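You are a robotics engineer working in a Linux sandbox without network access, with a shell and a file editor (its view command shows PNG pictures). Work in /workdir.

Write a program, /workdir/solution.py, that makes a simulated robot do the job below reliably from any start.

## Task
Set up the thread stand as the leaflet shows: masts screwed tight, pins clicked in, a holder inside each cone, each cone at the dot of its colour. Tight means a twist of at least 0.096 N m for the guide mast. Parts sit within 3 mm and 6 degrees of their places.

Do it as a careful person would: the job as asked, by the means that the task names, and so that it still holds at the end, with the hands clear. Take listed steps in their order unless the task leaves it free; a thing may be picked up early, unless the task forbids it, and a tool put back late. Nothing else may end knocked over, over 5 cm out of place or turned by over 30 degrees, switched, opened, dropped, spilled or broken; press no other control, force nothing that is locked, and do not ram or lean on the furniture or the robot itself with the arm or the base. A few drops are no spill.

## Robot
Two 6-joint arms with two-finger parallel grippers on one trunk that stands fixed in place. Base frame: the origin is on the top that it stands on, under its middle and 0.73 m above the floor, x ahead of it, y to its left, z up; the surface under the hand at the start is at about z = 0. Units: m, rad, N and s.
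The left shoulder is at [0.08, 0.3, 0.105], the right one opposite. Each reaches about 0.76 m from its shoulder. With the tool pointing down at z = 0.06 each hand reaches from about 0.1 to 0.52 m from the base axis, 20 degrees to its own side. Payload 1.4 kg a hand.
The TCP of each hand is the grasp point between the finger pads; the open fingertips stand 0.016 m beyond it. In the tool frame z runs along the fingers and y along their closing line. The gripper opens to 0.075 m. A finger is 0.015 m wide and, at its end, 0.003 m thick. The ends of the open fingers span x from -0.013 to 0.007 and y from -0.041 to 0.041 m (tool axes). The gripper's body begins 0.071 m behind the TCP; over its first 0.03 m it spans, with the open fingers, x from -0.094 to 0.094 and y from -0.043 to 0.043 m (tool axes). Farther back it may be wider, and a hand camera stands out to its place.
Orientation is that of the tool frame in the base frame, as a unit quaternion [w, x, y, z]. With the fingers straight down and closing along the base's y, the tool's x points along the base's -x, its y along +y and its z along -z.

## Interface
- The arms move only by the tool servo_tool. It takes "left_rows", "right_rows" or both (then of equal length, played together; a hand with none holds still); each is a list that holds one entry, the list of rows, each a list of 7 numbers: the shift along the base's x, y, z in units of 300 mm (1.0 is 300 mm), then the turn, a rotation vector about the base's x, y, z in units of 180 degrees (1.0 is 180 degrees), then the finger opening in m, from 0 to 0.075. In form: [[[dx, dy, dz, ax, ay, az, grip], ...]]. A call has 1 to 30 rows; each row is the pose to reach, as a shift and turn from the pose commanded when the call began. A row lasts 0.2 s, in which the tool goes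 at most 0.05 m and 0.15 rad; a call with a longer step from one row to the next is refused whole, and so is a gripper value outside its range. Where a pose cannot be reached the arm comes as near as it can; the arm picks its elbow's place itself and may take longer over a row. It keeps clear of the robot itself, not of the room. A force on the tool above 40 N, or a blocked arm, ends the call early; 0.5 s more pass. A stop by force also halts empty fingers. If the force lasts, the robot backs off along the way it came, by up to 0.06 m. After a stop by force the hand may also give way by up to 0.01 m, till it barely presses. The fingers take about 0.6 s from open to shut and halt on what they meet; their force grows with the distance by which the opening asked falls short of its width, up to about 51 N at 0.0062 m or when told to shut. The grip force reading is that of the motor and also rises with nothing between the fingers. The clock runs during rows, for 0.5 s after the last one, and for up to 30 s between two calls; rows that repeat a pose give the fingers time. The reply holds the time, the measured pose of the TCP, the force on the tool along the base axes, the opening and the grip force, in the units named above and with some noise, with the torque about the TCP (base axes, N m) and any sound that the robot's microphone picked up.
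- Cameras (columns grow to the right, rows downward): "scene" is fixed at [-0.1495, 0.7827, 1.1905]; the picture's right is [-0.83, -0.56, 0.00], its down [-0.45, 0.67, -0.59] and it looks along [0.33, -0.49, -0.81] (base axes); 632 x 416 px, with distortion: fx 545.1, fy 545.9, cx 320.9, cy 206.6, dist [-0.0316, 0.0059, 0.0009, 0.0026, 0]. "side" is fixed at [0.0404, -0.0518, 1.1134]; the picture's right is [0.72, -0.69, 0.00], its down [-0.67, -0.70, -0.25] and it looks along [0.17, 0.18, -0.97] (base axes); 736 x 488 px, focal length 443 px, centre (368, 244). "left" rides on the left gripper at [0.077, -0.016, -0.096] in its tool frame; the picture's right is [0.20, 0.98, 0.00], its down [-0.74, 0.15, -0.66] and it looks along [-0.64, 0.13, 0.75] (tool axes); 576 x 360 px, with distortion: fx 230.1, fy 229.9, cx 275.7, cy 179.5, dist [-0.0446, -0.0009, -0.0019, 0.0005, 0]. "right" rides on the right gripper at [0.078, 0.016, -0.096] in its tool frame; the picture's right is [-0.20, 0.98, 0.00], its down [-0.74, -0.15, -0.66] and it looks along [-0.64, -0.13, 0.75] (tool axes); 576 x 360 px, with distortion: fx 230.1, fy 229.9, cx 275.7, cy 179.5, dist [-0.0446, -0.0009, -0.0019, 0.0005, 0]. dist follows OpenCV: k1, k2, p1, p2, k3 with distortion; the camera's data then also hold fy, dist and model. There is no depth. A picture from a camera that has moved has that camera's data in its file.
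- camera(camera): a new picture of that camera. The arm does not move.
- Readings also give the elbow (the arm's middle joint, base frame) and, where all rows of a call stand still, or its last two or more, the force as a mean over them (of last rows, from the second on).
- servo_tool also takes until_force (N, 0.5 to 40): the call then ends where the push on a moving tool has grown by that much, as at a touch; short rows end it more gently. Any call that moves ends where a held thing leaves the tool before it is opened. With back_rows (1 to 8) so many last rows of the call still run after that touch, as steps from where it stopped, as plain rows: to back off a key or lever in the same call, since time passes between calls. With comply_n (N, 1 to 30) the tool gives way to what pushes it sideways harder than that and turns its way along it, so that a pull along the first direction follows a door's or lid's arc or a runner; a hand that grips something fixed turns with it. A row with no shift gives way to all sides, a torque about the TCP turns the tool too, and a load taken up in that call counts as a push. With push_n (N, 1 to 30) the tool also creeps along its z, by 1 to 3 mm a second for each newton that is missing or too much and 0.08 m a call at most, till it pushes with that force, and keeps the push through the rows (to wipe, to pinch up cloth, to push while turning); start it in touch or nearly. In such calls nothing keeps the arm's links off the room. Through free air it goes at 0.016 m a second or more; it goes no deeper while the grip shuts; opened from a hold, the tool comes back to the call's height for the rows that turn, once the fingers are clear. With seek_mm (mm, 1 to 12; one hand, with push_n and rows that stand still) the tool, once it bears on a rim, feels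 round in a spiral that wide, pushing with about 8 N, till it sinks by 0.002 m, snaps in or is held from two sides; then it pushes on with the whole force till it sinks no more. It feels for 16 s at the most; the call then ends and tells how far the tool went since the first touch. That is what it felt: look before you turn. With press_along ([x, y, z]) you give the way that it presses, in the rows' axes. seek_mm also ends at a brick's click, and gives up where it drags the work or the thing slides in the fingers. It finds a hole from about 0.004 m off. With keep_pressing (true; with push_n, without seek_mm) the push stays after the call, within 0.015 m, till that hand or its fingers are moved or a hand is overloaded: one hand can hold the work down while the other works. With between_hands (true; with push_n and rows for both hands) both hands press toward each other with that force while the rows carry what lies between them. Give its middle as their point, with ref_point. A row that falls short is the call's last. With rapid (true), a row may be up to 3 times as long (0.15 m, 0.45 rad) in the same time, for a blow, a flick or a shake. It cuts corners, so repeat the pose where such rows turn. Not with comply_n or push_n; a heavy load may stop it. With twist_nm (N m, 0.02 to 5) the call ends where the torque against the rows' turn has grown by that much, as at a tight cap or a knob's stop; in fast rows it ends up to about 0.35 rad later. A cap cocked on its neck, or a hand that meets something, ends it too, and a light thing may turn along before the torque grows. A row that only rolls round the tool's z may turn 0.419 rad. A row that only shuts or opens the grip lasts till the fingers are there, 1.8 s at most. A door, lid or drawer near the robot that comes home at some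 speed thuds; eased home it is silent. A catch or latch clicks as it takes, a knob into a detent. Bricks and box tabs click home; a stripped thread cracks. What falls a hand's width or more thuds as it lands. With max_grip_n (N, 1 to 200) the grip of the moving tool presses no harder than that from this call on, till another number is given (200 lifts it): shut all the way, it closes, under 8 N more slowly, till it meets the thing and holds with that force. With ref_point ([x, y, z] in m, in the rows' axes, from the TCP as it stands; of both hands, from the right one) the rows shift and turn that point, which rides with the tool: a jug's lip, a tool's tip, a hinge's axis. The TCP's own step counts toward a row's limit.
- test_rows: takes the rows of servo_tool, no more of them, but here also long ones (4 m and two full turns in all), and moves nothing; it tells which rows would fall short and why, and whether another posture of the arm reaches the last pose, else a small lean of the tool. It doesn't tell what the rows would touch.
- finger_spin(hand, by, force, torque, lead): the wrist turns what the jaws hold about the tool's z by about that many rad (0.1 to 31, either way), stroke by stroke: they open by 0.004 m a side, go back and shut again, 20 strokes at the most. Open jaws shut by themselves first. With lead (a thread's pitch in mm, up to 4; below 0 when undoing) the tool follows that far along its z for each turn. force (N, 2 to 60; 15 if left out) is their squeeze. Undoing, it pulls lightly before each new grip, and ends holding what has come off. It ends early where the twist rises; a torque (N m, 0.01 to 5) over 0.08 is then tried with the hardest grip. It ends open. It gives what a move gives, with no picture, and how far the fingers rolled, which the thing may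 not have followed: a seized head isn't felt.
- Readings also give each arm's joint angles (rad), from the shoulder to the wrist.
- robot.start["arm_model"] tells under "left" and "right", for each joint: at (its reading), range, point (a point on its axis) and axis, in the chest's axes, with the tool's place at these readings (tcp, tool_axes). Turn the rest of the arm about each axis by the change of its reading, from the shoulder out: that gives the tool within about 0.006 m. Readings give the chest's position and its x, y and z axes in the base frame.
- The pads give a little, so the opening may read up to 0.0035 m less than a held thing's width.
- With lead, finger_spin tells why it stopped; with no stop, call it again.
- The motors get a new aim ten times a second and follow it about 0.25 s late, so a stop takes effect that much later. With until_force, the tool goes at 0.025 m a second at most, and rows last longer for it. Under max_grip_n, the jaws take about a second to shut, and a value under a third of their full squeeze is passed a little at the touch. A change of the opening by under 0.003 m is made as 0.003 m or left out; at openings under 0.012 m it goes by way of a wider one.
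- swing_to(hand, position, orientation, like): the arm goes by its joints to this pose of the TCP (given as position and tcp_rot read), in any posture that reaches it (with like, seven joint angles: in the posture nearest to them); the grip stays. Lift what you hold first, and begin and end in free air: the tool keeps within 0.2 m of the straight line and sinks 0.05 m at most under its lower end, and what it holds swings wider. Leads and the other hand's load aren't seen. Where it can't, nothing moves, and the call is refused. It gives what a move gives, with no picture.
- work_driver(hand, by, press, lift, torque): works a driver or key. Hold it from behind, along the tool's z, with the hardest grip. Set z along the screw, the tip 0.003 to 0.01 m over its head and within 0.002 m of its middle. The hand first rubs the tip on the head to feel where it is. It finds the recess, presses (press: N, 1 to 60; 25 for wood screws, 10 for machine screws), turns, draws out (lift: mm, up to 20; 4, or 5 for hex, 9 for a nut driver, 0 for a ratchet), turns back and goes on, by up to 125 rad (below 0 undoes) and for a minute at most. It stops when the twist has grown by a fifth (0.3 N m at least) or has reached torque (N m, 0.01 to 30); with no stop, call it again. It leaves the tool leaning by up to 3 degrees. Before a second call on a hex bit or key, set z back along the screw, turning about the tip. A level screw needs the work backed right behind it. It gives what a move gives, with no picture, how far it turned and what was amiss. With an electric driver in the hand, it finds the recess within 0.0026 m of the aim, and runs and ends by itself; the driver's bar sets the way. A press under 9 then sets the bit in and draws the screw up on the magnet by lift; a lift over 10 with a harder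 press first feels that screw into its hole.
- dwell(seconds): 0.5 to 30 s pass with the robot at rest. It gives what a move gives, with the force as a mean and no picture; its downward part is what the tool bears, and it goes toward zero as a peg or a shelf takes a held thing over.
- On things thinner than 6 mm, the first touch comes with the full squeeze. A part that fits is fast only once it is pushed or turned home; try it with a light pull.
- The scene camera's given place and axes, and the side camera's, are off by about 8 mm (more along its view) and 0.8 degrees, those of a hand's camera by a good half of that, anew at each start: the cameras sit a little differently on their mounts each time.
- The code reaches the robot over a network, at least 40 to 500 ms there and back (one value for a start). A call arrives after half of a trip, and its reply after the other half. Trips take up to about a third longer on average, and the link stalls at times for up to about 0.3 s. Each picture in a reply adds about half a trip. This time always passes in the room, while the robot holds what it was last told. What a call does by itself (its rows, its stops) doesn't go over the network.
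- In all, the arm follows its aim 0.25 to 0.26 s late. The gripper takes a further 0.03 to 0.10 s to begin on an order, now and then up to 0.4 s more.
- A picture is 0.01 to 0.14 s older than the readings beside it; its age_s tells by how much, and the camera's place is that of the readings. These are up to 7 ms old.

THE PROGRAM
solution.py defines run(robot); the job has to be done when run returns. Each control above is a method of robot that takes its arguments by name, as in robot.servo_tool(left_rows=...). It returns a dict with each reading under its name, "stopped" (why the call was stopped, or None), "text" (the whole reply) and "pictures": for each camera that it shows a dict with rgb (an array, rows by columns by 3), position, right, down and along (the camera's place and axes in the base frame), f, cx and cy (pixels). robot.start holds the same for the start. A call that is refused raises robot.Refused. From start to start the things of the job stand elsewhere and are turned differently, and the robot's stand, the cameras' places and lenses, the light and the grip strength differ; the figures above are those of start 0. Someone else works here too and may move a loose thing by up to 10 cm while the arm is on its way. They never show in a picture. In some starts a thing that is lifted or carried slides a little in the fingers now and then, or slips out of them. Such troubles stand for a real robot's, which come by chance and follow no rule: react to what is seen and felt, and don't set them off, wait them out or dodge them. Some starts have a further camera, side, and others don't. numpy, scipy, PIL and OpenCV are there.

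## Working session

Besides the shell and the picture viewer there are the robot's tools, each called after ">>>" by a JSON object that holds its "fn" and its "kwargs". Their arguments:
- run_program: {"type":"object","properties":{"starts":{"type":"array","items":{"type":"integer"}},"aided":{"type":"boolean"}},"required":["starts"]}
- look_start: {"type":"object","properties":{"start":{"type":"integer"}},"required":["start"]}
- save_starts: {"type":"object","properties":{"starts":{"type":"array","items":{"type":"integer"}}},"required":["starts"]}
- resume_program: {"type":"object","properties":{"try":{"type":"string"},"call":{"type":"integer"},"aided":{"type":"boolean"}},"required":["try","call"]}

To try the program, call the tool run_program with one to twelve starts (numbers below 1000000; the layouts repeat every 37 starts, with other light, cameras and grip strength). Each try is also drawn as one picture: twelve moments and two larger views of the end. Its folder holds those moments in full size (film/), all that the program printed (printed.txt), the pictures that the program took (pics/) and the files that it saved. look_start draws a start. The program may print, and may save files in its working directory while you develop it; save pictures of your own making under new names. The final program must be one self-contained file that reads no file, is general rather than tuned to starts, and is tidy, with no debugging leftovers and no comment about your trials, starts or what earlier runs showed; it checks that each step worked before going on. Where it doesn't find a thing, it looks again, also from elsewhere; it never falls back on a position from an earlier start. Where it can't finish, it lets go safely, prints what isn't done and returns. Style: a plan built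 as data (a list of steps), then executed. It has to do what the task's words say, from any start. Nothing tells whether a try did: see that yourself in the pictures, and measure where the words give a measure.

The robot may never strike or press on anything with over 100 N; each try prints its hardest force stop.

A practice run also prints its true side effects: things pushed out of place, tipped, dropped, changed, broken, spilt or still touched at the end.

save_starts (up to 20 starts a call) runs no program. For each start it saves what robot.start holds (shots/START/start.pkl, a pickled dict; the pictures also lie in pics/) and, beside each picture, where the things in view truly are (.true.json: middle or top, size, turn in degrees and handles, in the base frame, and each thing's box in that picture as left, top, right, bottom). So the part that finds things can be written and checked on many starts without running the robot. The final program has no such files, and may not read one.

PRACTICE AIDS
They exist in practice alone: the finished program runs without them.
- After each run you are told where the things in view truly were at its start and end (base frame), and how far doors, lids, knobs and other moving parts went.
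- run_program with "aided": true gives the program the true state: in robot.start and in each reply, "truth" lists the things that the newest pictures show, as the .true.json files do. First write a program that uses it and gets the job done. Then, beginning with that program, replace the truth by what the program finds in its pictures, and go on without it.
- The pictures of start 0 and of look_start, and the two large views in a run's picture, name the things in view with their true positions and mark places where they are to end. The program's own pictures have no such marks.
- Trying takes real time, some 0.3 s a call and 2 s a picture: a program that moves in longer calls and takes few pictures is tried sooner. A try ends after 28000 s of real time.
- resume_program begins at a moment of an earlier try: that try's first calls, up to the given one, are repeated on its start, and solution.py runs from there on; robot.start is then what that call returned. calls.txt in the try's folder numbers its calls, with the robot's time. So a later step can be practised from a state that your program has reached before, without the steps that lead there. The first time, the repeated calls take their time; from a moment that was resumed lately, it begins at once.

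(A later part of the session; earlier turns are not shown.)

```bash
cd /workdir; cat src/d_model.py
```

```text
# ---------------------------------------------------------------- the plate, the mat and the hand
# The plate's frame lies in the middle of its top, x toward the studs. The mat's lies in its middle.

MAT_TOP, MAT_HALF = 0.009, np.array([0.165, 0.44])
MAT_GRID, GRID_START = 0.05, 0.4253
PLATE_TOP, PLATE_HALF = 0.027, np.array([0.06, 0.18])
STATIONS = np.arange(-2, 3) * 0.068
DOTS = np.array([[-0.04885, y, 0.0002] for y in STATIONS])
HOLES = np.array([[-0.0119, y, -0.00015] for y in STATIONS])
DOT_RADIUS, HOLE_RADIUS = 0.00665, 0.00407
STUDS = np.array([[0.042, y, 0] for y in (-0.15, 0.15)])
OPEN = 0.075

# A finger in the tool's frame, y counted from its pad: level z, front x, back x, thickness.
FINGER = np.array([[16, 5, -7, 3], [0, 5, -25, 7], [-20, 5, -42, 13], [-40, 5, -68, 25], [-50, 5, -95, 32],
                   [-66, 5, -95, 32]]) * MM
# The outline of a fingertip as the hand's camera sees it, from the pad's back to the outer side.
FINGERTIP = np.array([[-15.2, 0.1, 4], [-5.2, 0.1, 14.7], [4.4, 0.3, 15.1], [5.6, 2.5, 15.2], [5.7, 5.2, 0]]) * MM


@dataclass
class Marks:
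    """Points on the lines of a body, with the lines' direction and the way across them."""
    points: np.ndarray
    along: np.ndarray
    across: np.ndarray

    def __add__(self, other):
        return Marks(np.r_[self.points, other.points], np.r_[self.along, other.along],
                     np.r_[self.across, other.across])

    def where(self, keep):
        return Marks(self.points[keep], self.along[keep], self.across[keep])

    def at(self, pose):
        return Marks(carry(pose, self.points), self.along @ pose[:3, :3].T, self.across @ pose[:3, :3].T)


def join(marks):
    first, *rest = marks
    return sum(rest, first)


def line_marks(start, end, across, pitch, trim=0.0):
    start, end = np.asarray(start, float), np.asarray(end, float)
    along, size = unit(end - start), length(end - start)
    count = max(1, int((size - 2 * trim) / pitch))
    places = trim + (np.arange(count) + 0.5) * (size - 2 * trim) / count
    return Marks(start + places[:, None] * along, np.tile(along, (count, 1)), np.tile(across, (count, 1)))


def ring_marks(middles, radius, count=16):
    """Circles, the way across pointing inward."""
    ring = circle(count)
    return join(Marks(middle + radius * ring, np.cross(Z, ring), -ring) for middle in middles)


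def rectangle_marks(half, pitch, z=0.0):
    """A rectangle's sides, the way across pointing outward."""
    corners = np.array([[1, -1, 0], [1, 1, 0], [-1, 1, 0], [-1, -1, 0]]) * np.r_[half, 0] + z * Z
    return join(line_marks(a, b, unit(np.cross(b - a, Z)), pitch, 3 * MM)
                for a, b in zip(corners, np.roll(corners, -1, 0)))


def box_corners(low, high):
    return lattice(*zip(low, high))


PLATE_PRINT = ring_marks(DOTS, DOT_RADIUS)
PLATE_BORES = ring_marks(HOLES, HOLE_RADIUS)
PLATE_OUTLINE = rectangle_marks(PLATE_HALF, 5 * MM)
MAT_LINES = join([line_marks([x, -0.43, 0], [x, 0.43, 0], X, 0.01) for x in span(0.15, MAT_GRID)]
                 + [line_marks([-0.15, y, 0], [0.15, y, 0], Y, 0.01) for y in np.arange(18) * MAT_GRID - GRID_START])


def fingertip_marks(opening):
    marks = []
    for side in (1, -1):
        outline = (FINGERTIP + Y * opening / 2) * [1, side, 1]
        inward = np.array([Y * side, Y * side, -Z, -Y * side])
        marks += [line_marks(a, b, way, 1.5 * MM, 0.8 * MM) for a, b, way in zip(outline, outline[1:], inward)]
    return join(marks)


def hand_hulls(opening):
    """Convex pieces that make up what the hand's own camera sees of the hand."""
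    pieces = [box_corners([-0.095, -0.062, -0.088], [0.014, 0.062, -0.054])]
    for side, pair in itertools.product((1, -1), zip(FINGER, FINGER[1:])):
        pieces.append(np.concatenate([box_corners([back, opening / 2, z], [front, opening / 2 + thick, z])
                                      for z, front, back, thick in pair]) * [1, side, 1])
    return pieces


def level_pose(x, y, yaw, z):
    return moved(turn(2, yaw), np.stack(np.broadcast_arrays(x, y, z), -1))


def within(pose, half, points, margin=0.0):
    """Whether points lie over the rectangle with this pose and half size."""
    return (abs(carry(inverse(pose), points)[..., :2]) < half + margin).all(-1)


# ---------------------------------------------------------------- where the hands truly are

@dataclass
class Stance:
    """An arm as read: joint angles, the way each joint last moved, the load and the opening."""
    q: np.ndarray
    heading: np.ndarray
    load: float = 0.0
    opening: float = OPEN


# What makes an arm's readings wrong: usual value and spread, joint by joint.
ARM_ERRORS = {
    "offset": (0, 0.025),
    "sag": (np.array([0, 1, 0.7, 10, 14, 14]) * 1e-3, np.array([0.1, 0.6, 1, 5, 8, 8]) * 1e-3),
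    "slack": (np.array([-2.5, -1, -0.4, -0.8, -1.6, -1.8]) * 1e-3, 0.8e-3),
    "local": (0, np.array([0.9, 0.6, 0.6, 1, 1.2, 1.5]) * 1e-3),
    "mount": (0, np.array([0.005] * 3 + [0.008] * 3)),
}
LOCAL_RANGE = 0.3


def point_lever(offset):
    """How a twist about a point moves what lies at offset from it."""
    return np.block([[np.eye(3), np.cross(offset, np.eye(3))], [np.zeros((3, 3)), np.eye(3)]])


class Locator:
    """One Kalman filter for the poses of plate and robot and for the errors of both arms.

    The mat stays where it is first seen: all else is reckoned from it.
    """

    def __init__(self, mounts):
        self.mounts = mounts
        blocks = {"plate": (np.zeros(3), 0.1), "stand": (np.zeros(6), np.array([0.03, 0.03, 0.003, 0.015, 0.015, 0.06]))}
        blocks.update({(hand, name): (np.zeros(6) + usual, spread)
                       for hand in HANDS for name, (usual, spread) in ARM_ERRORS.items()})
        ends = np.cumsum([len(usual) for usual, _ in blocks.values()])
        self.at = {key: slice(end - len(blocks[key][0]), end) for key, end in zip(blocks, ends)}
        self.state = np.concatenate([usual for usual, _ in blocks.values()])
        self.cover = np.diag(np.concatenate([0 * usual + spread for usual, spread in blocks.values()]) ** 2)
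        self.mat = None
        self.last_seen = {hand: np.zeros(6) for hand in HANDS}

    def __getitem__(self, key):
        return self.state[self.at[key]]

    @property
    def plate(self):
        return level_pose(*self["plate"], PLATE_TOP)

    @property
    def stand(self):
        """The robot's base frame, which is not quite level."""
        return nudge(np.eye(4), self["stand"])

    def floor(self, points):
        """The level of what lies under points."""
        return np.where(within(self.plate, PLATE_HALF, points), PLATE_TOP,
                        np.where(within(self.mat, MAT_HALF, points), MAT_TOP, 0.0))

    def restart_plate(self, place):
        """Forget what was known of the plate's pose and begin again from place."""
        at = self.at["plate"]
        self.state[at] = place
        self.cover[at], self.cover[:, at] = 0, 0
        self.loosen_plate(0.1, 0.3)

    def remember(self):
        return self.state.copy(), self.cover.copy(), self.mat

    def recall(self, memory):
        self.state, self.cover, self.mat = memory[0].copy(), memory[1].copy(), memory[2]

    def loosen_plate(self, shift, angle):
        self.cover[self.at["plate"], self.at["plate"]] += np.diag([shift, shift, angle]) ** 2

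    def nearness(self, hand, q):
        return np.exp(-length(q - self.last_seen[hand]) / LOCAL_RANGE)[..., None]

    def causes(self, hand, stance):
        """The factor that goes with each kind of joint error."""
        return {"offset": np.ones(6), "sag": weight_torques(hand, stance.q, stance.load), "slack": stance.heading,
                "local": self.nearness(hand, stance.q) * np.ones(6)}

    def joint_error(self, hand, stance):
        return sum(factor * self[hand, name] for name, factor in self.causes(hand, stance).items())

    def true_joints(self, hand, stance):
        return stance.q + self.joint_error(hand, stance)

    def mount(self, hand):
        return nudge(self.mounts[hand], self[hand, "mount"])

    def camera(self, hand, stance):
        return self.stand @ forward(hand, self.true_joints(hand, stance)) @ self.mount(hand)

    def arrive(self, hand, q):
        """Let the error that belongs to one posture fade on the way to another."""
        at, keep = self.at[hand, "local"], 0.95 * self.nearness(hand, q)
        self.state[at] *= keep
        self.cover[at] *= keep
        self.cover[:, at] *= keep
        self.cover[at, at] += np.diag((1 - keep ** 2) * ARM_ERRORS["local"][1] ** 2)
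        self.last_seen[hand] = q

    def levers(self, hand, stance):
        """How the state moves the camera against each body: a twist about the camera per element."""
        frames = self.stand @ links(hand, self.true_joints(hand, stance))
        eye = (frames[6] @ self.mount(hand))[:3, 3]
        hand_lever = np.zeros((6, len(self.state)))
        hand_lever[:, self.at[hand, "mount"]] = np.kron(np.eye(2), frames[6, :3, :3])
        mat_lever = hand_lever.copy()
        for name, factor in self.causes(hand, stance).items():
            mat_lever[:, self.at[hand, name]] = joint_twists(frames, eye) * factor
        mat_lever[:, self.at["stand"]] = point_lever(eye - self["stand"][:3])
        plate_lever = mat_lever.copy()
        plate_lever[:, self.at["plate"]] = -point_lever(eye - self.plate[:3, 3])[:, [0, 1, 5]]
        return {"hand": hand_lever, "mat": mat_lever, "plate": plate_lever}

    def doubt(self, hand, stance):
        """By what angle the sight of the hand's camera may be off."""
        lever = self.levers(hand, stance)["plate"] * np.c_[[4, 4, 4, 1, 1, 1]]
        return np.sqrt(np.trace(lever @ self.cover @ lever.T) / 3)

    def centre_mat(self, views):
        """Shift the mat by whole squares to where the pictures show it."""
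        squares = lattice(span(0.4, MAT_GRID / 2), span(0.7, MAT_GRID / 2), [0])
        points, votes = carry(self.mat, squares), 0
        for view in views:
            colours = sample(cv2.blur(view.rgb, (3, 3)), view.project(points)) + 1e-3
            plain = view.sees(points) & (length(points - view.eye) < 0.5) & ~self.behind_plate(view, points)
            votes = votes + plain * (mat_coloured(colours) - 0.6)
        shifts = lattice(span(0.2, MAT_GRID), span(0.2, MAT_GRID), [0])
        scores = [votes[within(frame(shift), MAT_HALF, squares)].sum() for shift in shifts]
        self.mat = self.mat @ frame(shifts[np.argmax(scores)])

    def behind_plate(self, view, points):
        sight = view.eye + (points - view.eye) * (PLATE_TOP - view.eye[2]) / (MAT_TOP - view.eye[2])
        return within(self.plate, PLATE_HALF, sight, 4 * MM) | within(self.plate, PLATE_HALF, points, 4 * MM)

    def fit(self, view, hand, stance, measure, reaches):
        """Correct the state by what measure(reach) finds in the picture.

        It yields a body, points of it, their normals in the picture, the offsets in pixels
        at which they are found, and the spread of those.
        """
        before = self.state.copy()
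        for reach in reaches:
            view.pose = self.camera(hand, stance)
            levers = self.levers(hand, stance)
            slopes, misses, spreads = [np.zeros((0, len(before)))], [[]], [[]]
            for body, points, normals, offsets, spread in measure(reach):
                pull = view.gradient(points, normals)
                slopes.append(-np.c_[pull, np.cross(points - view.eye, pull)] @ levers[body])
                misses.append(offsets)
                spreads.append(np.full(len(points), spread))
            slope, miss, spread = np.concatenate(slopes), np.concatenate(misses), np.concatenate(spreads)
            total = miss + slope @ (self.state - before)
            for scale in (0.5, 0.25, 0.15):
                weight = 1 / (1 + (miss / (scale * reach)) ** 2) ** 2 / spread ** 2
                cover = np.linalg.solve(np.eye(len(before)) + self.cover @ (slope.T * weight) @ slope, self.cover)
                self.state = before + cover @ (slope.T @ (weight * total))
                miss = total - slope @ (self.state - before)
        self.cover = (cover + cover.T) / 2
        view.pose = self.camera(hand, stance)

    def plate_edges(self, view, reach):
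        outline = PLATE_OUTLINE.at(self.plate)
        marks = (PLATE_PRINT + PLATE_BORES).at(self.plate) + outline.where(
            dot(view.eye - outline.points, outline.across) < 0)
        pixels, normals = view.across(marks.points, marks.along, marks.across)
        offsets, steps = find_edges(view.whiteness, pixels, normals, reach)
        bright = sample(view.whiteness, pixels + (offsets[:, None] - 2) * normals)
        seen = view.sees(marks.points) & (length(marks.points - view.eye) < 0.5)
        good = seen & (steps > 0.12 * bright) & (bright > 0.45)
        view.plate_seen, view.plate_met = seen.sum(), (good & (abs(offsets) < 1)).sum()
        return "plate", marks.points[good], normals[good], offsets[good], 1.0

    def mat_lines(self, view, reach):
        marks = MAT_LINES.at(self.mat)
        marks = marks.where(view.sees(marks.points) & ~self.behind_plate(view, marks.points)
                            & (length(marks.points - view.eye) < 0.42))
        pixels, normals = view.across(marks.points, marks.along, marks.across)
        offsets, heights = find_ridges(view.light, pixels, normals, reach)
        tint = profiles(view.rgb, pixels, normals, 4, smear=3) + 1e-3
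        good = (heights > 0.04) & (heights < 0.45) & mat_coloured(tint).all(1)
        view.mat_seen, view.mat_met = mat_coloured(tint).all(1).sum(), (good & (abs(offsets) < 1)).sum()
        return "mat", marks.points[good], normals[good], offsets[good], 1.5

    def fingertips(self, view, hand, stance, reach):
        marks = fingertip_marks(stance.opening).at(view.pose @ inverse(self.mount(hand)))
        pixels, normals = view.across(marks.points, marks.along, marks.across)
        offsets, steps = find_edges(view.whiteness, pixels, normals, reach)
        behind = view.on_level(pixels - 4 * normals, PLATE_TOP)
        bright = sample(view.whiteness, pixels + (offsets[:, None] - 2.5) * normals)
        good = within(self.plate, PLATE_HALF, behind, -4 * MM) & (steps > 0.15 * bright)
        return "hand", marks.points[good], normals[good], offsets[good], 1.5


def mat_coloured(rgb):
    red, green, blue = np.moveaxis(np.log(rgb), -1, 0)
    return (red - green > 0.06) & (red - green < 0.45) & (abs(green - blue - 0.02) < 0.2) & (green < -0.35)


def spots_on_white(view):
    """Round dark or coloured spots on a bright ground: their pixels and colours against that ground."""
    ground = cv2.morphologyEx(view.whiteness, cv2.MORPH_CLOSE, cv2.getStructuringElement(cv2.MORPH_ELLIPSE, (41, 41)))
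    dark = (view.whiteness < 0.68 * ground) & (ground > 0.5)
    count, labels, stats, middles = cv2.connectedComponentsWithStats(dark.astype(np.uint8))
    pixels, tints = [], []
    for label in range(1, count):
        left, top, width, height, area = stats[label]
        if not 4 <= area <= 1500 or not sample(view.depth, middles[label]):
            continue
        rows, columns = np.nonzero(labels[top:top + height, left:left + width] == label)
        small, large = np.linalg.eigvalsh(np.cov(columns, rows) + np.eye(2) / 12)
        if area < 0.9 * 4 * np.pi * np.sqrt(small * large) or large > 9 * small:
            continue
        around = middles[label] + circle(16)[:, :2] * (np.array([width, height]) * 0.6 + 3)
        pixels.append(middles[label])
        tints.append(np.log(sample(view.rgb, middles[label]) / np.median(sample(view.rgb, around) + 1e-3, 0)))
    return np.reshape(pixels, (-1, 2)), np.reshape(tints, (-1, 3))


def match_plate(view, hues):
    """Find the plate's dots and holes anywhere in a picture.

    Gives the plate's place, the points that were found, their pixels and the hues of the
    dots, or None. While hues is None all five dots have to show.
    """
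    pixels, tints = spots_on_white(view)
    colours = chroma(tints)
    spots = view.on_level(pixels, PLATE_TOP)[:, :2] @ [1, 1j]
    points = np.r_[DOTS, HOLES]
    model = points[:, :2] @ [1, 1j]
    alike = (abs(colours) > 0.3)[None] | (np.arange(10) >= 5)[:, None]
    if hues is not None:
        alike[:5] &= abs(np.angle(colours[None] / hues[:, None])) < 0.45
    best, most = None, 0
    for (i, a), (j, b) in itertools.combinations(np.argwhere(alike[:5]), 2):
        scale = (spots[b] - spots[a]) / (model[j] - model[i]) if i != j else 0
        if not 0.85 < abs(scale) < 1.18:
            continue
        gaps = np.where(alike, abs((spots[a] + scale * (model - model[i]))[:, None] - spots), 1)
        found = gaps.min(1) < 0.013
        score = np.sum(1 - gaps.min(1)[found] / 0.03)
        if score > most and (found[:5].all() and found[5:].sum() > 1 if hues is None else found.sum() > 2):
            middle, which = spots[a] - scale * model[i], gaps.argmin(1)
            place = [middle.real, middle.imag, np.angle(scale)]
            best, most = (place, points[found], pixels[which[found]], colours[which[:5]]), score
    return best


def match_grid(view, plate):
    """The place of the mat that fits the lines in a picture best, up to whole squares."""
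    ridge = cv2.GaussianBlur(view.light, (0, 0), 0.8) - cv2.GaussianBlur(view.light, (0, 0), 2.5)
    on_mat = mat_coloured(cv2.blur(view.rgb, (3, 3))) & (view.depth > 1)
    rows, columns = np.nonzero(cv2.erode(on_mat.astype(np.uint8), np.ones((7, 7), np.uint8)))
    points = view.on_level(np.c_[np.r_[columns, 0], np.r_[rows, 0]], MAT_TOP)[:-1]
    keep = (length(points - view.eye) < 0.35) & ~within(plate, PLATE_HALF, points, 0.02)
    weights = np.clip(ridge[rows, columns][keep], -0.05, 0.05)
    places = (points[keep, :2] - plate[:2, 3]) @ [1, 1j]

    def best_phase(values):
        bins = (values / MAT_GRID * 25 % 25).astype(int) % 25
        votes = np.bincount(bins, weights, 25) / np.sqrt(np.bincount(bins, minlength=25) + 20)
        return votes.max(), (votes.argmax() + 0.5) * MAT_GRID / 25

    fits = [(*best_phase(turned.real), *best_phase(turned.imag), yaw)
            for yaw in span(0.5, 0.006) for turned in [places * np.exp(-1j * yaw)]]
    _, x, _, y, yaw = max(fits, key=lambda fit: fit[0] + fit[2])
    return np.r_[plate[:2, 3] + carry(turn(2, yaw), [x, y + GRID_START % MAT_GRID, 0])[:2], yaw]


class Eyes:
    """Takes in the pictures of the hands' cameras and keeps the locator true."""

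    def __init__(self, start):
        self.lenses = {hand: View(start["pictures"][hand]) for hand in HANDS}
        self.locator = Locator({hand: inverse(read_pose(start, hand)) @ self.lenses[hand].pose for hand in HANDS})
        self.dot_colours = None
        self.whites = {}

    def hide_near(self, view, hand, hulls):
        """Leave out bodies that ride with the hand."""
        tool = view.pose @ inverse(self.locator.mount(hand))
        for hull in hulls:
            view.hide_hull(carry(tool, hull), 4 if hand in self.whites else 8)

    def lens(self, hand, opening):
        """A view from the origin that tells which way the hand's camera can see."""
        lens = self.lenses[hand]
        lens.pose, lens.depth[12:-12, 12:-12] = np.eye(4), 9
        self.hide_near(lens, hand, hand_hulls(opening))
        return lens

    def take_in(self, view, hand, stance, spheres, held=()):
        """Give the view its true pose, and tell whether that could be done.

        spheres: what may stand in the way. held: hulls of what the hand holds, in the tool's frame.
        """
        locator = self.locator
        locator.arrive(hand, stance.q)
        locator.loosen_plate(0.1 * MM, 0.0005)
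        view.pose = locator.camera(hand, stance)
        view.plate_seen = view.plate_met = view.mat_seen = view.mat_met = 0
        self.hide_near(view, hand, hand_hulls(stance.opening))
        view.hide_behind(spheres)
        view.depth_to_held = view.depth.copy()
        self.hide_near(view, hand, held)
        if hand in self.whites:
            view.balance(self.whites[hand])
        if locator.doubt(hand, stance) > 0.012:
            self.find_plate(view, hand, stance, anew=not self.whites)
        if locator.doubt(hand, stance) > 0.025 or not (hand in self.whites or view.plate_met):
            return False
        if hand not in self.whites:
            points = carry(locator.plate, lattice(span(0.05, 0.005), span(0.17, 0.005), [0]))
            colours = sample(view.raw, view.project(points[view.sees(points)]))
            self.whites[hand] = np.median(colours[colours.sum(1) >= np.median(colours.sum(1))], 0)
            view.balance(self.whites[hand])

        def measure(reach, plate=True):
            if plate:
                yield locator.plate_edges(view, reach)
            if locator.mat is not None:
                yield locator.mat_lines(view, reach)
            if not held and stance.opening > 0.06:
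                yield locator.fingertips(view, hand, stance, max(reach * 1.5, 3))

        before, reaches, gridless = locator.remember(), (7, 5, 3, 2.5), locator.mat is None
        if gridless:
            locator.mat = level_pose(*match_grid(view, locator.plate), MAT_TOP)
        locator.fit(view, hand, stance, measure, reaches)
        if gridless and view.mat_met < max(40, 0.5 * view.mat_seen):
            locator.recall(before)
            locator.fit(view, hand, stance, measure, reaches)
        elif view.plate_seen > 40 and view.plate_met < 0.3 * view.plate_seen:
            locator.recall(before)
            locator.fit(view, hand, stance, lambda reach: measure(reach, plate=False), reaches)
            self.find_plate(view, hand, stance, anew=True)
        return True

    def find_plate(self, view, hand, stance, anew):
        """Look for the plate all over the picture and fit to it; anew: it may be anywhere."""
        locator = self.locator
        match = match_plate(view, self.dot_colours)
        if match is None:
            return
        place, points, pixels, colours = match
        before = locator.remember()
        if anew:
            locator.restart_plate(place)

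        def spots(reach):
            for normal in np.eye(2):
                true = carry(locator.plate, points)
                yield "plate", true, np.tile(normal, (len(true), 1)), (pixels - view.project(true)) @ normal, 3.0

        locator.fit(view, hand, stance, spots, (200, 50, 20))
        locator.fit(view, hand, stance, lambda reach: [locator.plate_edges(view, reach)], (5, 3))
        if view.plate_met < max(40, 0.4 * view.plate_seen):
            locator.recall(before)
            view.pose, view.plate_met = locator.camera(hand, stance), 0
        elif self.dot_colours is None:
            self.dot_colours = colours
```

```bash
cd /workdir; cat src/e_parts.py
```

```text
# ---------------------------------------------------------------- the parts
# A part's frame lies in its foot, z along its axis. The bar lies along its x.

def beads(start, end, radius, pitch=None):
    """Spheres along a line: x, y, z and radius."""
    start, end = np.asarray(start, float), np.asarray(end, float)
    count = int(np.ceil(length(end - start) / (pitch or 1.3 * radius))) + 1
    return np.c_[np.linspace(start, end, count), np.full(count, radius)]


def rod_beads(rods):
    """Rods are rows of two ends and two radii."""
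    return np.concatenate([beads(rod[:3], rod[3:6], (rod[6] + rod[7]) / 2) for rod in np.asarray(rods)])


@dataclass(eq=False)
class Shape:
    """A round part as a stack of frusta: lower z, upper z, lower radius, upper radius.

    drawn: the frusta whose outline shows in a picture, if not the same.
    finish: "dark", "coloured" or "shiny".
    """
    name: str
    finish: str
    mass: float
    frusta: np.ndarray
    drawn: np.ndarray = None

    @property
    def height(self):
        return self.frusta[:, 1].max()

    @property
    def middle(self):
        return Z * self.height / 2

    def radius(self, z):
        return np.interp(z, self.frusta[:, :2].ravel(), self.frusta[:, 2:].ravel())

    def rods(self):
        return np.array([[0, 0, low, 0, 0, high, wide, narrow] for low, high, wide, narrow in self.frusta])

    def hulls(self):
        return [np.r_[circle(12) * wide + Z * low, circle(12) * narrow + Z * high] for low, high, wide, narrow in self.frusta]

    def core(self):
        """Points well inside the part, toward its ends."""
        return np.outer([0.2, 0.7], Z * self.height)

    def attitudes(self):
        """The ways in which it can rest: upright, then lying."""
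        low, high, wide, narrow = self.frusta[np.diff(self.frusta[:, :2]).argmax()]
        lying = turn(2, np.arange(16) * np.pi / 8) @ turn(1, np.pi / 2 + np.arctan2(wide - narrow, high - low))
        return np.eye(4)[None], lying[:8], lying[8:]

    def outline(self, eyes):
        """For eyes in the part's frame: runs of three points on the outline, each point with
        the piece of line that it stands for and a direction that leads out of the part."""
        toward, away, level = np.arctan2(eyes[:, 1:2], eyes[:, :1]), length(eyes[:, None, :2]), eyes[:, 2:]
        pieces = []
        for low, high, wide, narrow in self.frusta if self.drawn is None else self.drawn:
            slope = (narrow - wide) / (high - low)
            half = np.arccos(np.clip((wide + slope * (level - low)) / away, -1, 1))
            count = 3 * int(np.ceil((high - low) / 0.022))
            z = (low + (np.arange(count) + 0.5) / count * (high - low))[:, None]
            for side in (-1, 1):
                out = radial(toward + side * half)
                pieces.append((out * (wide + slope * (z - low)) + z * Z, (out * slope + Z) * (high - low) / count, out))
            count = 6 if wide > 8 * MM else 3
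            for z, radius, way in ((low, wide, -1), (high, narrow, 1)):
                capped = (level - z) * way > 0
                arc = np.where(capped, np.pi - half, half)
                out = radial(toward + np.pi * capped + arc * (2 * np.arange(count) + 1 - count) / count)
                pieces.append((out * radius + z * Z, np.cross(Z, out) * radius * 2 * arc[..., None] / count, out + way * Z))
        return [np.concatenate(column, 1) for column in zip(*(np.broadcast_arrays(*piece) for piece in pieces))]


class BoxShape(Shape):
    """A flat box that lies along its x."""

    def __init__(self, name, finish, mass, size):
        self.half = np.array(size) * MM / 2
        super().__init__(name, finish, mass, np.array([[0, 2 * self.half[2], self.half[1], self.half[1]]]))

    def rods(self):
        return np.array([[*(self.half * [-1, 0, 1]), *(self.half * [1, 0, 1]), self.half[1], self.half[1]]])

    def core(self):
        return self.half * lattice([-0.9, -0.45, 0.45, 0.9], [0], [1.5])

    def attitudes(self):
        return [turn(2, np.arange(0, np.pi, 0.035))]

    def hulls(self):
        return [box_corners(self.half * [low, -1, 0], self.half * [low + 0.25, 1, 2]) for low in np.arange(-1, 1, 0.25)]

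    def outline(self, eyes):
        pieces = []
        for along, count in enumerate((24, 3)):
            steps = (2 * np.arange(count)[:, None] + 1 - count) / count * np.eye(3)[along]
            for side, level in itertools.product((-1, 1), repeat=2):
                faces = np.array([np.eye(3)[1 - along] * side, Z * level])
                facing = (eyes - self.middle) @ faces.T > abs(faces) @ self.half
                shows = (facing[:, 0] != facing[:, 1])[:, None, None]
                piece = np.eye(3)[along] * 2 * self.half / count * (1, 5)[along]
                pieces.append(((steps + faces.sum(0)) * self.half + self.middle, piece * shows, faces.sum(0)))
        return [np.concatenate(column, 1) for column in zip(*(np.broadcast_arrays(*piece) for piece in pieces))]


def millimetres(*rows):
    return np.array(rows) * MM


MAST = Shape("mast", "shiny", 0.08, millimetres([0, 16, 8.5, 8.5], [16, 135, 7.5, 7.5], [135, 150, 3, 3]),
             millimetres([0, 135, 7.6, 7.5], [135, 150, 3, 3]))
PIN = Shape("pin", "shiny", 0.025, millimetres([0, 60, 4, 4], [60, 68, 4, 2.2]), millimetres([0, 66, 3.9, 3.9]))
# What shows best of a rod that the hand holds.
FEET = {MAST: Shape("collar", "shiny", 0, millimetres([0, 16, 8.3, 8.3])),
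        PIN: Shape("plug", "dark", 0, millimetres([0, 12, 3.6, 3.7]))}
HOLDER = Shape("holder", "dark", 0.01, millimetres([0, 28, 13, 9]))
CONE = Shape("cone", "coloured", 0.06, millimetres([0, 73, 24, 17], [73, 85, 10.5, 10]), millimetres([4, 73, 23.8, 17]))
BAR = BoxShape("guide bar", "dark", 0.06, (330, 16, 8))
RACK = BoxShape("rack of pins", "coloured", 0.05, (214, 32, 12))
RACK_HOLES = np.outer(np.arange(-2, 3), X * 0.045)
WOOD = 0.42 * np.exp(0.63j)


@dataclass(eq=False)
class Place:
    """Where a part may be let go; for a seat on the plate, in the plate's frame.

    mouth: how far above that the part comes free of the hole, stud or pin.
    """
    pose: np.ndarray
    mouth: float = 0.0
    on_plate: bool = False

    def now(self, locator):
        return locator.plate @ self.pose if self.on_plate else self.pose


def seats(points, level, mouth):
    return [Place(frame([x, y, level]), mouth, True) for x, y, _ in points]


FASTENING_TRAVEL = 4 * MM
PIN_TOP = PIN.height - 12 * MM
SEATS = {MAST: seats(STUDS, FASTENING_TRAVEL, 10 * MM), PIN: seats(HOLES, FASTENING_TRAVEL - 12 * MM, 8 * MM),
         HOLDER: seats(HOLES, 0, PIN_TOP), CONE: seats(HOLES, 0, PIN_TOP),
         BAR: [Place(moved(turn(2, np.pi / 2), STUDS.mean(0) + 0.135 * Z), 15 * MM, True)]}


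@dataclass(eq=False)
class Part:
    """mouth: how far it has to rise to come free. seat: its Place on the plate, and local its pose there."""
    shape: Shape
    pose: np.ndarray
    colour: complex = None
    mouth: float = 0.0
    seat: Place = None
    local: np.ndarray = None
    fastened: bool = False
    sureness: float = 0.0

    @property
    def foot(self):
        return self.pose[:3, 3]

    @property
    def axis(self):
        return self.pose[:3, 2]

    @property
    def middle(self):
        return carry(self.pose, self.shape.middle)

    @property
    def upright(self):
        return self.axis[2] > 0.8

    def rods(self):
        rods = self.shape.rods()
        return np.c_[carry(self.pose, rods[:, :3]), carry(self.pose, rods[:, 3:6]), rods[:, 6:]]


# ---------------------------------------------------------------- parts in pictures

def likeness(view, colour):
    """How much each pixel is like this colour, or with None like dark plastic: 1 at the most, about 0 if unlike."""
    if colour not in view.likenesses:
        tint = cv2.GaussianBlur(view.tint, (0, 0), 0.7) @ [1, 1j]
        if colour is None:
            away = np.hypot(abs(tint + 0.02j) / 0.22, np.maximum(view.light + 1.3, 0) / 0.8)
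        else:
            away = np.hypot(np.maximum(1 - (tint / colour).real, 0), 1.5 * (tint / colour).imag) * max(1, 0.7 / abs(colour) - 0.3)
        view.likenesses[colour] = (1 - np.log2(1 + np.minimum(away, 1.7))).astype(np.float32)
    return view.likenesses[colour]


def evidence(view, shape, colour, poses, blur, sharp):
    """For each pose: the pixels of its outline that the picture bears out, that are in sight, and all.

    The picture is probed blur pixels inside and outside the outline. sharp: a strong edge
    counts more than a faint one, which tells its place better than whether it is there.
    """
    eyes = carry(inverse(poses), view.eye)
    points, pieces, outward = shape.outline(eyes)
    sights = points - eyes[:, None]
    distance = length(sights)
    across = np.cross(pieces, sights) * (view.focal[0] / distance ** 2)[..., None]
    weight = length(across)
    step = unit(across) * (np.sign(dot(across, outward)) * blur * distance / view.focal[0])[..., None]
    inner, outer = view.project(carry(poses, points - step)), view.project(carry(poses, points + step))
    seen = np.minimum(*(sample(view.depth, pixels, cv2.INTER_NEAREST) for pixels in (inner, outer))) > distance
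    image = view.log_rgb if shape.finish == "shiny" else likeness(view, colour)[..., None]
    inside, outside = (sample(image, pixels).reshape(len(poses), -1, 3, image.shape[2]) for pixels in (inner, outer))
    steps = inside - outside
    if shape.finish == "shiny":
        contrast = (length(steps - 0.6 * steps.mean(-1, keepdims=True)).min(2) / 0.06) ** 2
        fit = (np.log1p(contrast) / 3 if sharp else contrast / (contrast + 1)) * (abs(chroma(inside.mean(2))) < 0.55)
    else:
        fit = np.tanh(steps / (0.7 if sharp else 0.4)).mean((2, 3))
    runs = weight.reshape(len(poses), -1, 3).sum(2)
    in_sight = runs * seen.reshape(len(poses), -1, 3).all(2)
    return np.array([(fit * in_sight).sum(1), in_sight.sum(1), runs.sum(1)])


def support(views, shape, colour, poses, blur=1.2, sharp=False):
    """The evidence of several views together."""
    total = np.zeros((3, len(poses)))
    middles = carry(poses, shape.middle)
    for view in views:
        ahead = unit(middles - view.eye) @ view.pose[:3, 2]
        near = np.flatnonzero((ahead > 0.45) & (length(middles - view.eye) < 0.5))
        for first in range(0, len(near), 2000):
            batch = near[first:first + 2000]
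            total[:, batch] += evidence(view, shape, colour, poses[batch], blur, sharp)
    return total


def share(total, doubt=30):
    """The share of the outline in sight that is borne out; little to go by counts against it."""
    return total[0] / (total[1] + doubt)


def best_pose(views, part, moves, spreads, chance):
    """Fit a part to pictures. moves(steps) gives poses for steps that are about spreads in size.

    Gives the pose and its merit.
    """
    middle, cover = np.zeros(len(spreads)), np.eye(len(spreads))
    widest = 1.5 if part.shape.finish == "shiny" else 3
    for blur in (3, 2.2, 1.5, 1.2, 1.1, 1.0):
        steps = np.r_[[middle], chance.multivariate_normal(middle, cover, 60 * len(spreads))]
        good, in_sight, _ = support(views, part.shape, part.colour, moves(steps * spreads), min(blur, widest), blur < 1.5)
        merit = good - 0.25 * in_sight - 2 * np.log1p(steps ** 2).sum(1)
        best = steps[np.argsort(-merit)[:6 * len(spreads)]]
        middle, cover = best.mean(0), 1.5 * np.cov(best.T) + 0.1 * cover
    return moves(middle[None] * spreads)[0], merit.max()


class Finder:
    """Finds the parts that rest on the table in pictures whose poses are known."""

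    def __init__(self, locator, chance):
        self.locator, self.chance = locator, chance

    def rested(self, shape, middles, attitudes):
        """Poses with these attitudes, their middles over middles, let down on what is under them."""
        poses = moved(attitudes, middles - carry(attitudes, shape.middle))
        corners = carry(poses, np.concatenate(shape.hulls()))
        return moved(poses, Z * (self.locator.floor(corners) - corners[..., 2]).max(-1)[..., None])

    def fit(self, views, part, reach):
        """Bring the pose of a resting part into line with the pictures; gives the evidence."""
        shape, start = part.shape, part.pose
        middle, attitude = part.middle, frame(0 * Z, start[:3, :3])
        spreads = np.array([reach, reach, 0, 0, 0, 0])
        if shape in (BAR, RACK):
            spreads[[2, 5]] = reach * (shape is BAR), 4 * reach
        elif part.seat:
            spreads = np.array([0, 0, reach * (shape.finish != "shiny"), 0.04, 0.04, 0])
        elif not part.mouth and not (shape.finish == "shiny" and part.upright):
            astride = np.ptp(self.locator.floor(carry(start, np.concatenate(shape.hulls()) * [1.15, 1.15, 1]))) > 0
            spreads[3:] = 0.25 * astride, 0.25 * astride, 0.15 * (not part.upright)

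        def moves(steps):
            steps = steps @ np.eye(6)[spreads > 0]
            if shape in (BAR, RACK) or part.mouth:
                return nudge(start, steps)
            return self.rested(shape, middle + steps[:, :3], nudge(attitude, steps * [0, 0, 0, 1, 1, 1]))

        part.pose, _ = best_pose(views, part, moves, spreads[spreads > 0], self.chance)
        if part.seat:
            part.local = inverse(self.locator.plate) @ part.pose
        return support(views, shape, part.colour, part.pose[None])[:, 0]

    def search(self, views, shape, colour, cells, taken):
        """The parts of one kind that the pictures show over cells, the surest first.

        taken: the parts that are known already.
        """
        if shape.finish == "shiny":
            return self.pick_out(views, shape, colour, [frame(cells + Z * self.locator.floor(cells)[:, None])], taken, 1.5)
        images = [cv2.dilate(likeness(view, colour), np.ones((4, 4), np.uint8)) for view in views]

        def filled(points):
            like, count = 0, 0.1
            for view, image in zip(views, images):
                seen = view.sees(points) & (length(points - view.eye) < 0.5)
                like, count = like + seen * np.maximum(sample(image, view.project(points)), 0), count + seen
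            return (like + 0.038) / count

        cells = cells + Z * self.locator.floor(cells)[:, None]
        levels = {shape.height / 2, shape.radius(shape.height / 2)}
        cells = cells[np.max([filled(cells + Z * level) for level in levels], 0) > 0.42]
        families = []
        for attitudes in shape.attitudes():
            cores = carry(moved(attitudes, -carry(attitudes, shape.middle) * [1, 1, 0]), shape.core())
            cores[..., 2] -= (np.concatenate(shape.hulls()) @ attitudes[:, 2, :3].T).min(0)[:, None]
            likely = np.argwhere(filled(cells[:, None, None] + cores).min(2) > 0.3)
            likely = likely[self.chance.permutation(len(likely))[:5000]]
            families.append(self.rested(shape, cells[likely[:, 0]], attitudes[likely[:, 1]]))
        return self.pick_out(views, shape, colour, families, taken, 3)

    def pick_out(self, views, shape, colour, families, taken, blur):
        """Fit the best poses of each family, and keep those that are borne out and leave each other room."""
        fitted = []
        for poses in families:
            scores = share(support(views, shape, colour, poses, blur))
            middles = carry(poses, shape.middle)
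            for _ in range(8):
                if not len(scores) or scores.max() < 0.35:
                    break
                part = Part(shape, poses[scores.argmax()], colour)
                scores[length(middles - part.middle) < max(0.02, shape.height / 3)] = 0
                if not any(clash(part, other) for other in taken):
                    part.sureness = share(self.fit(views, part, 3 * MM)) + 0.04 * part.upright
                    fitted.append(part)
        found = []
        for part in sorted(fitted, key=lambda part: -part.sureness):
            if part.sureness > 0.35 and not any(clash(part, other) for other in found):
                found.append(part)
        return found


def clash(part, other):
    """Whether two parts would take the same room."""
    mine, theirs = rod_beads(part.rods()), rod_beads(other.rods())
    return (length(mine[:, None, :3] - theirs[:, :3]) < 0.75 * (mine[:, 3:] + theirs[:, 3])).any()
```

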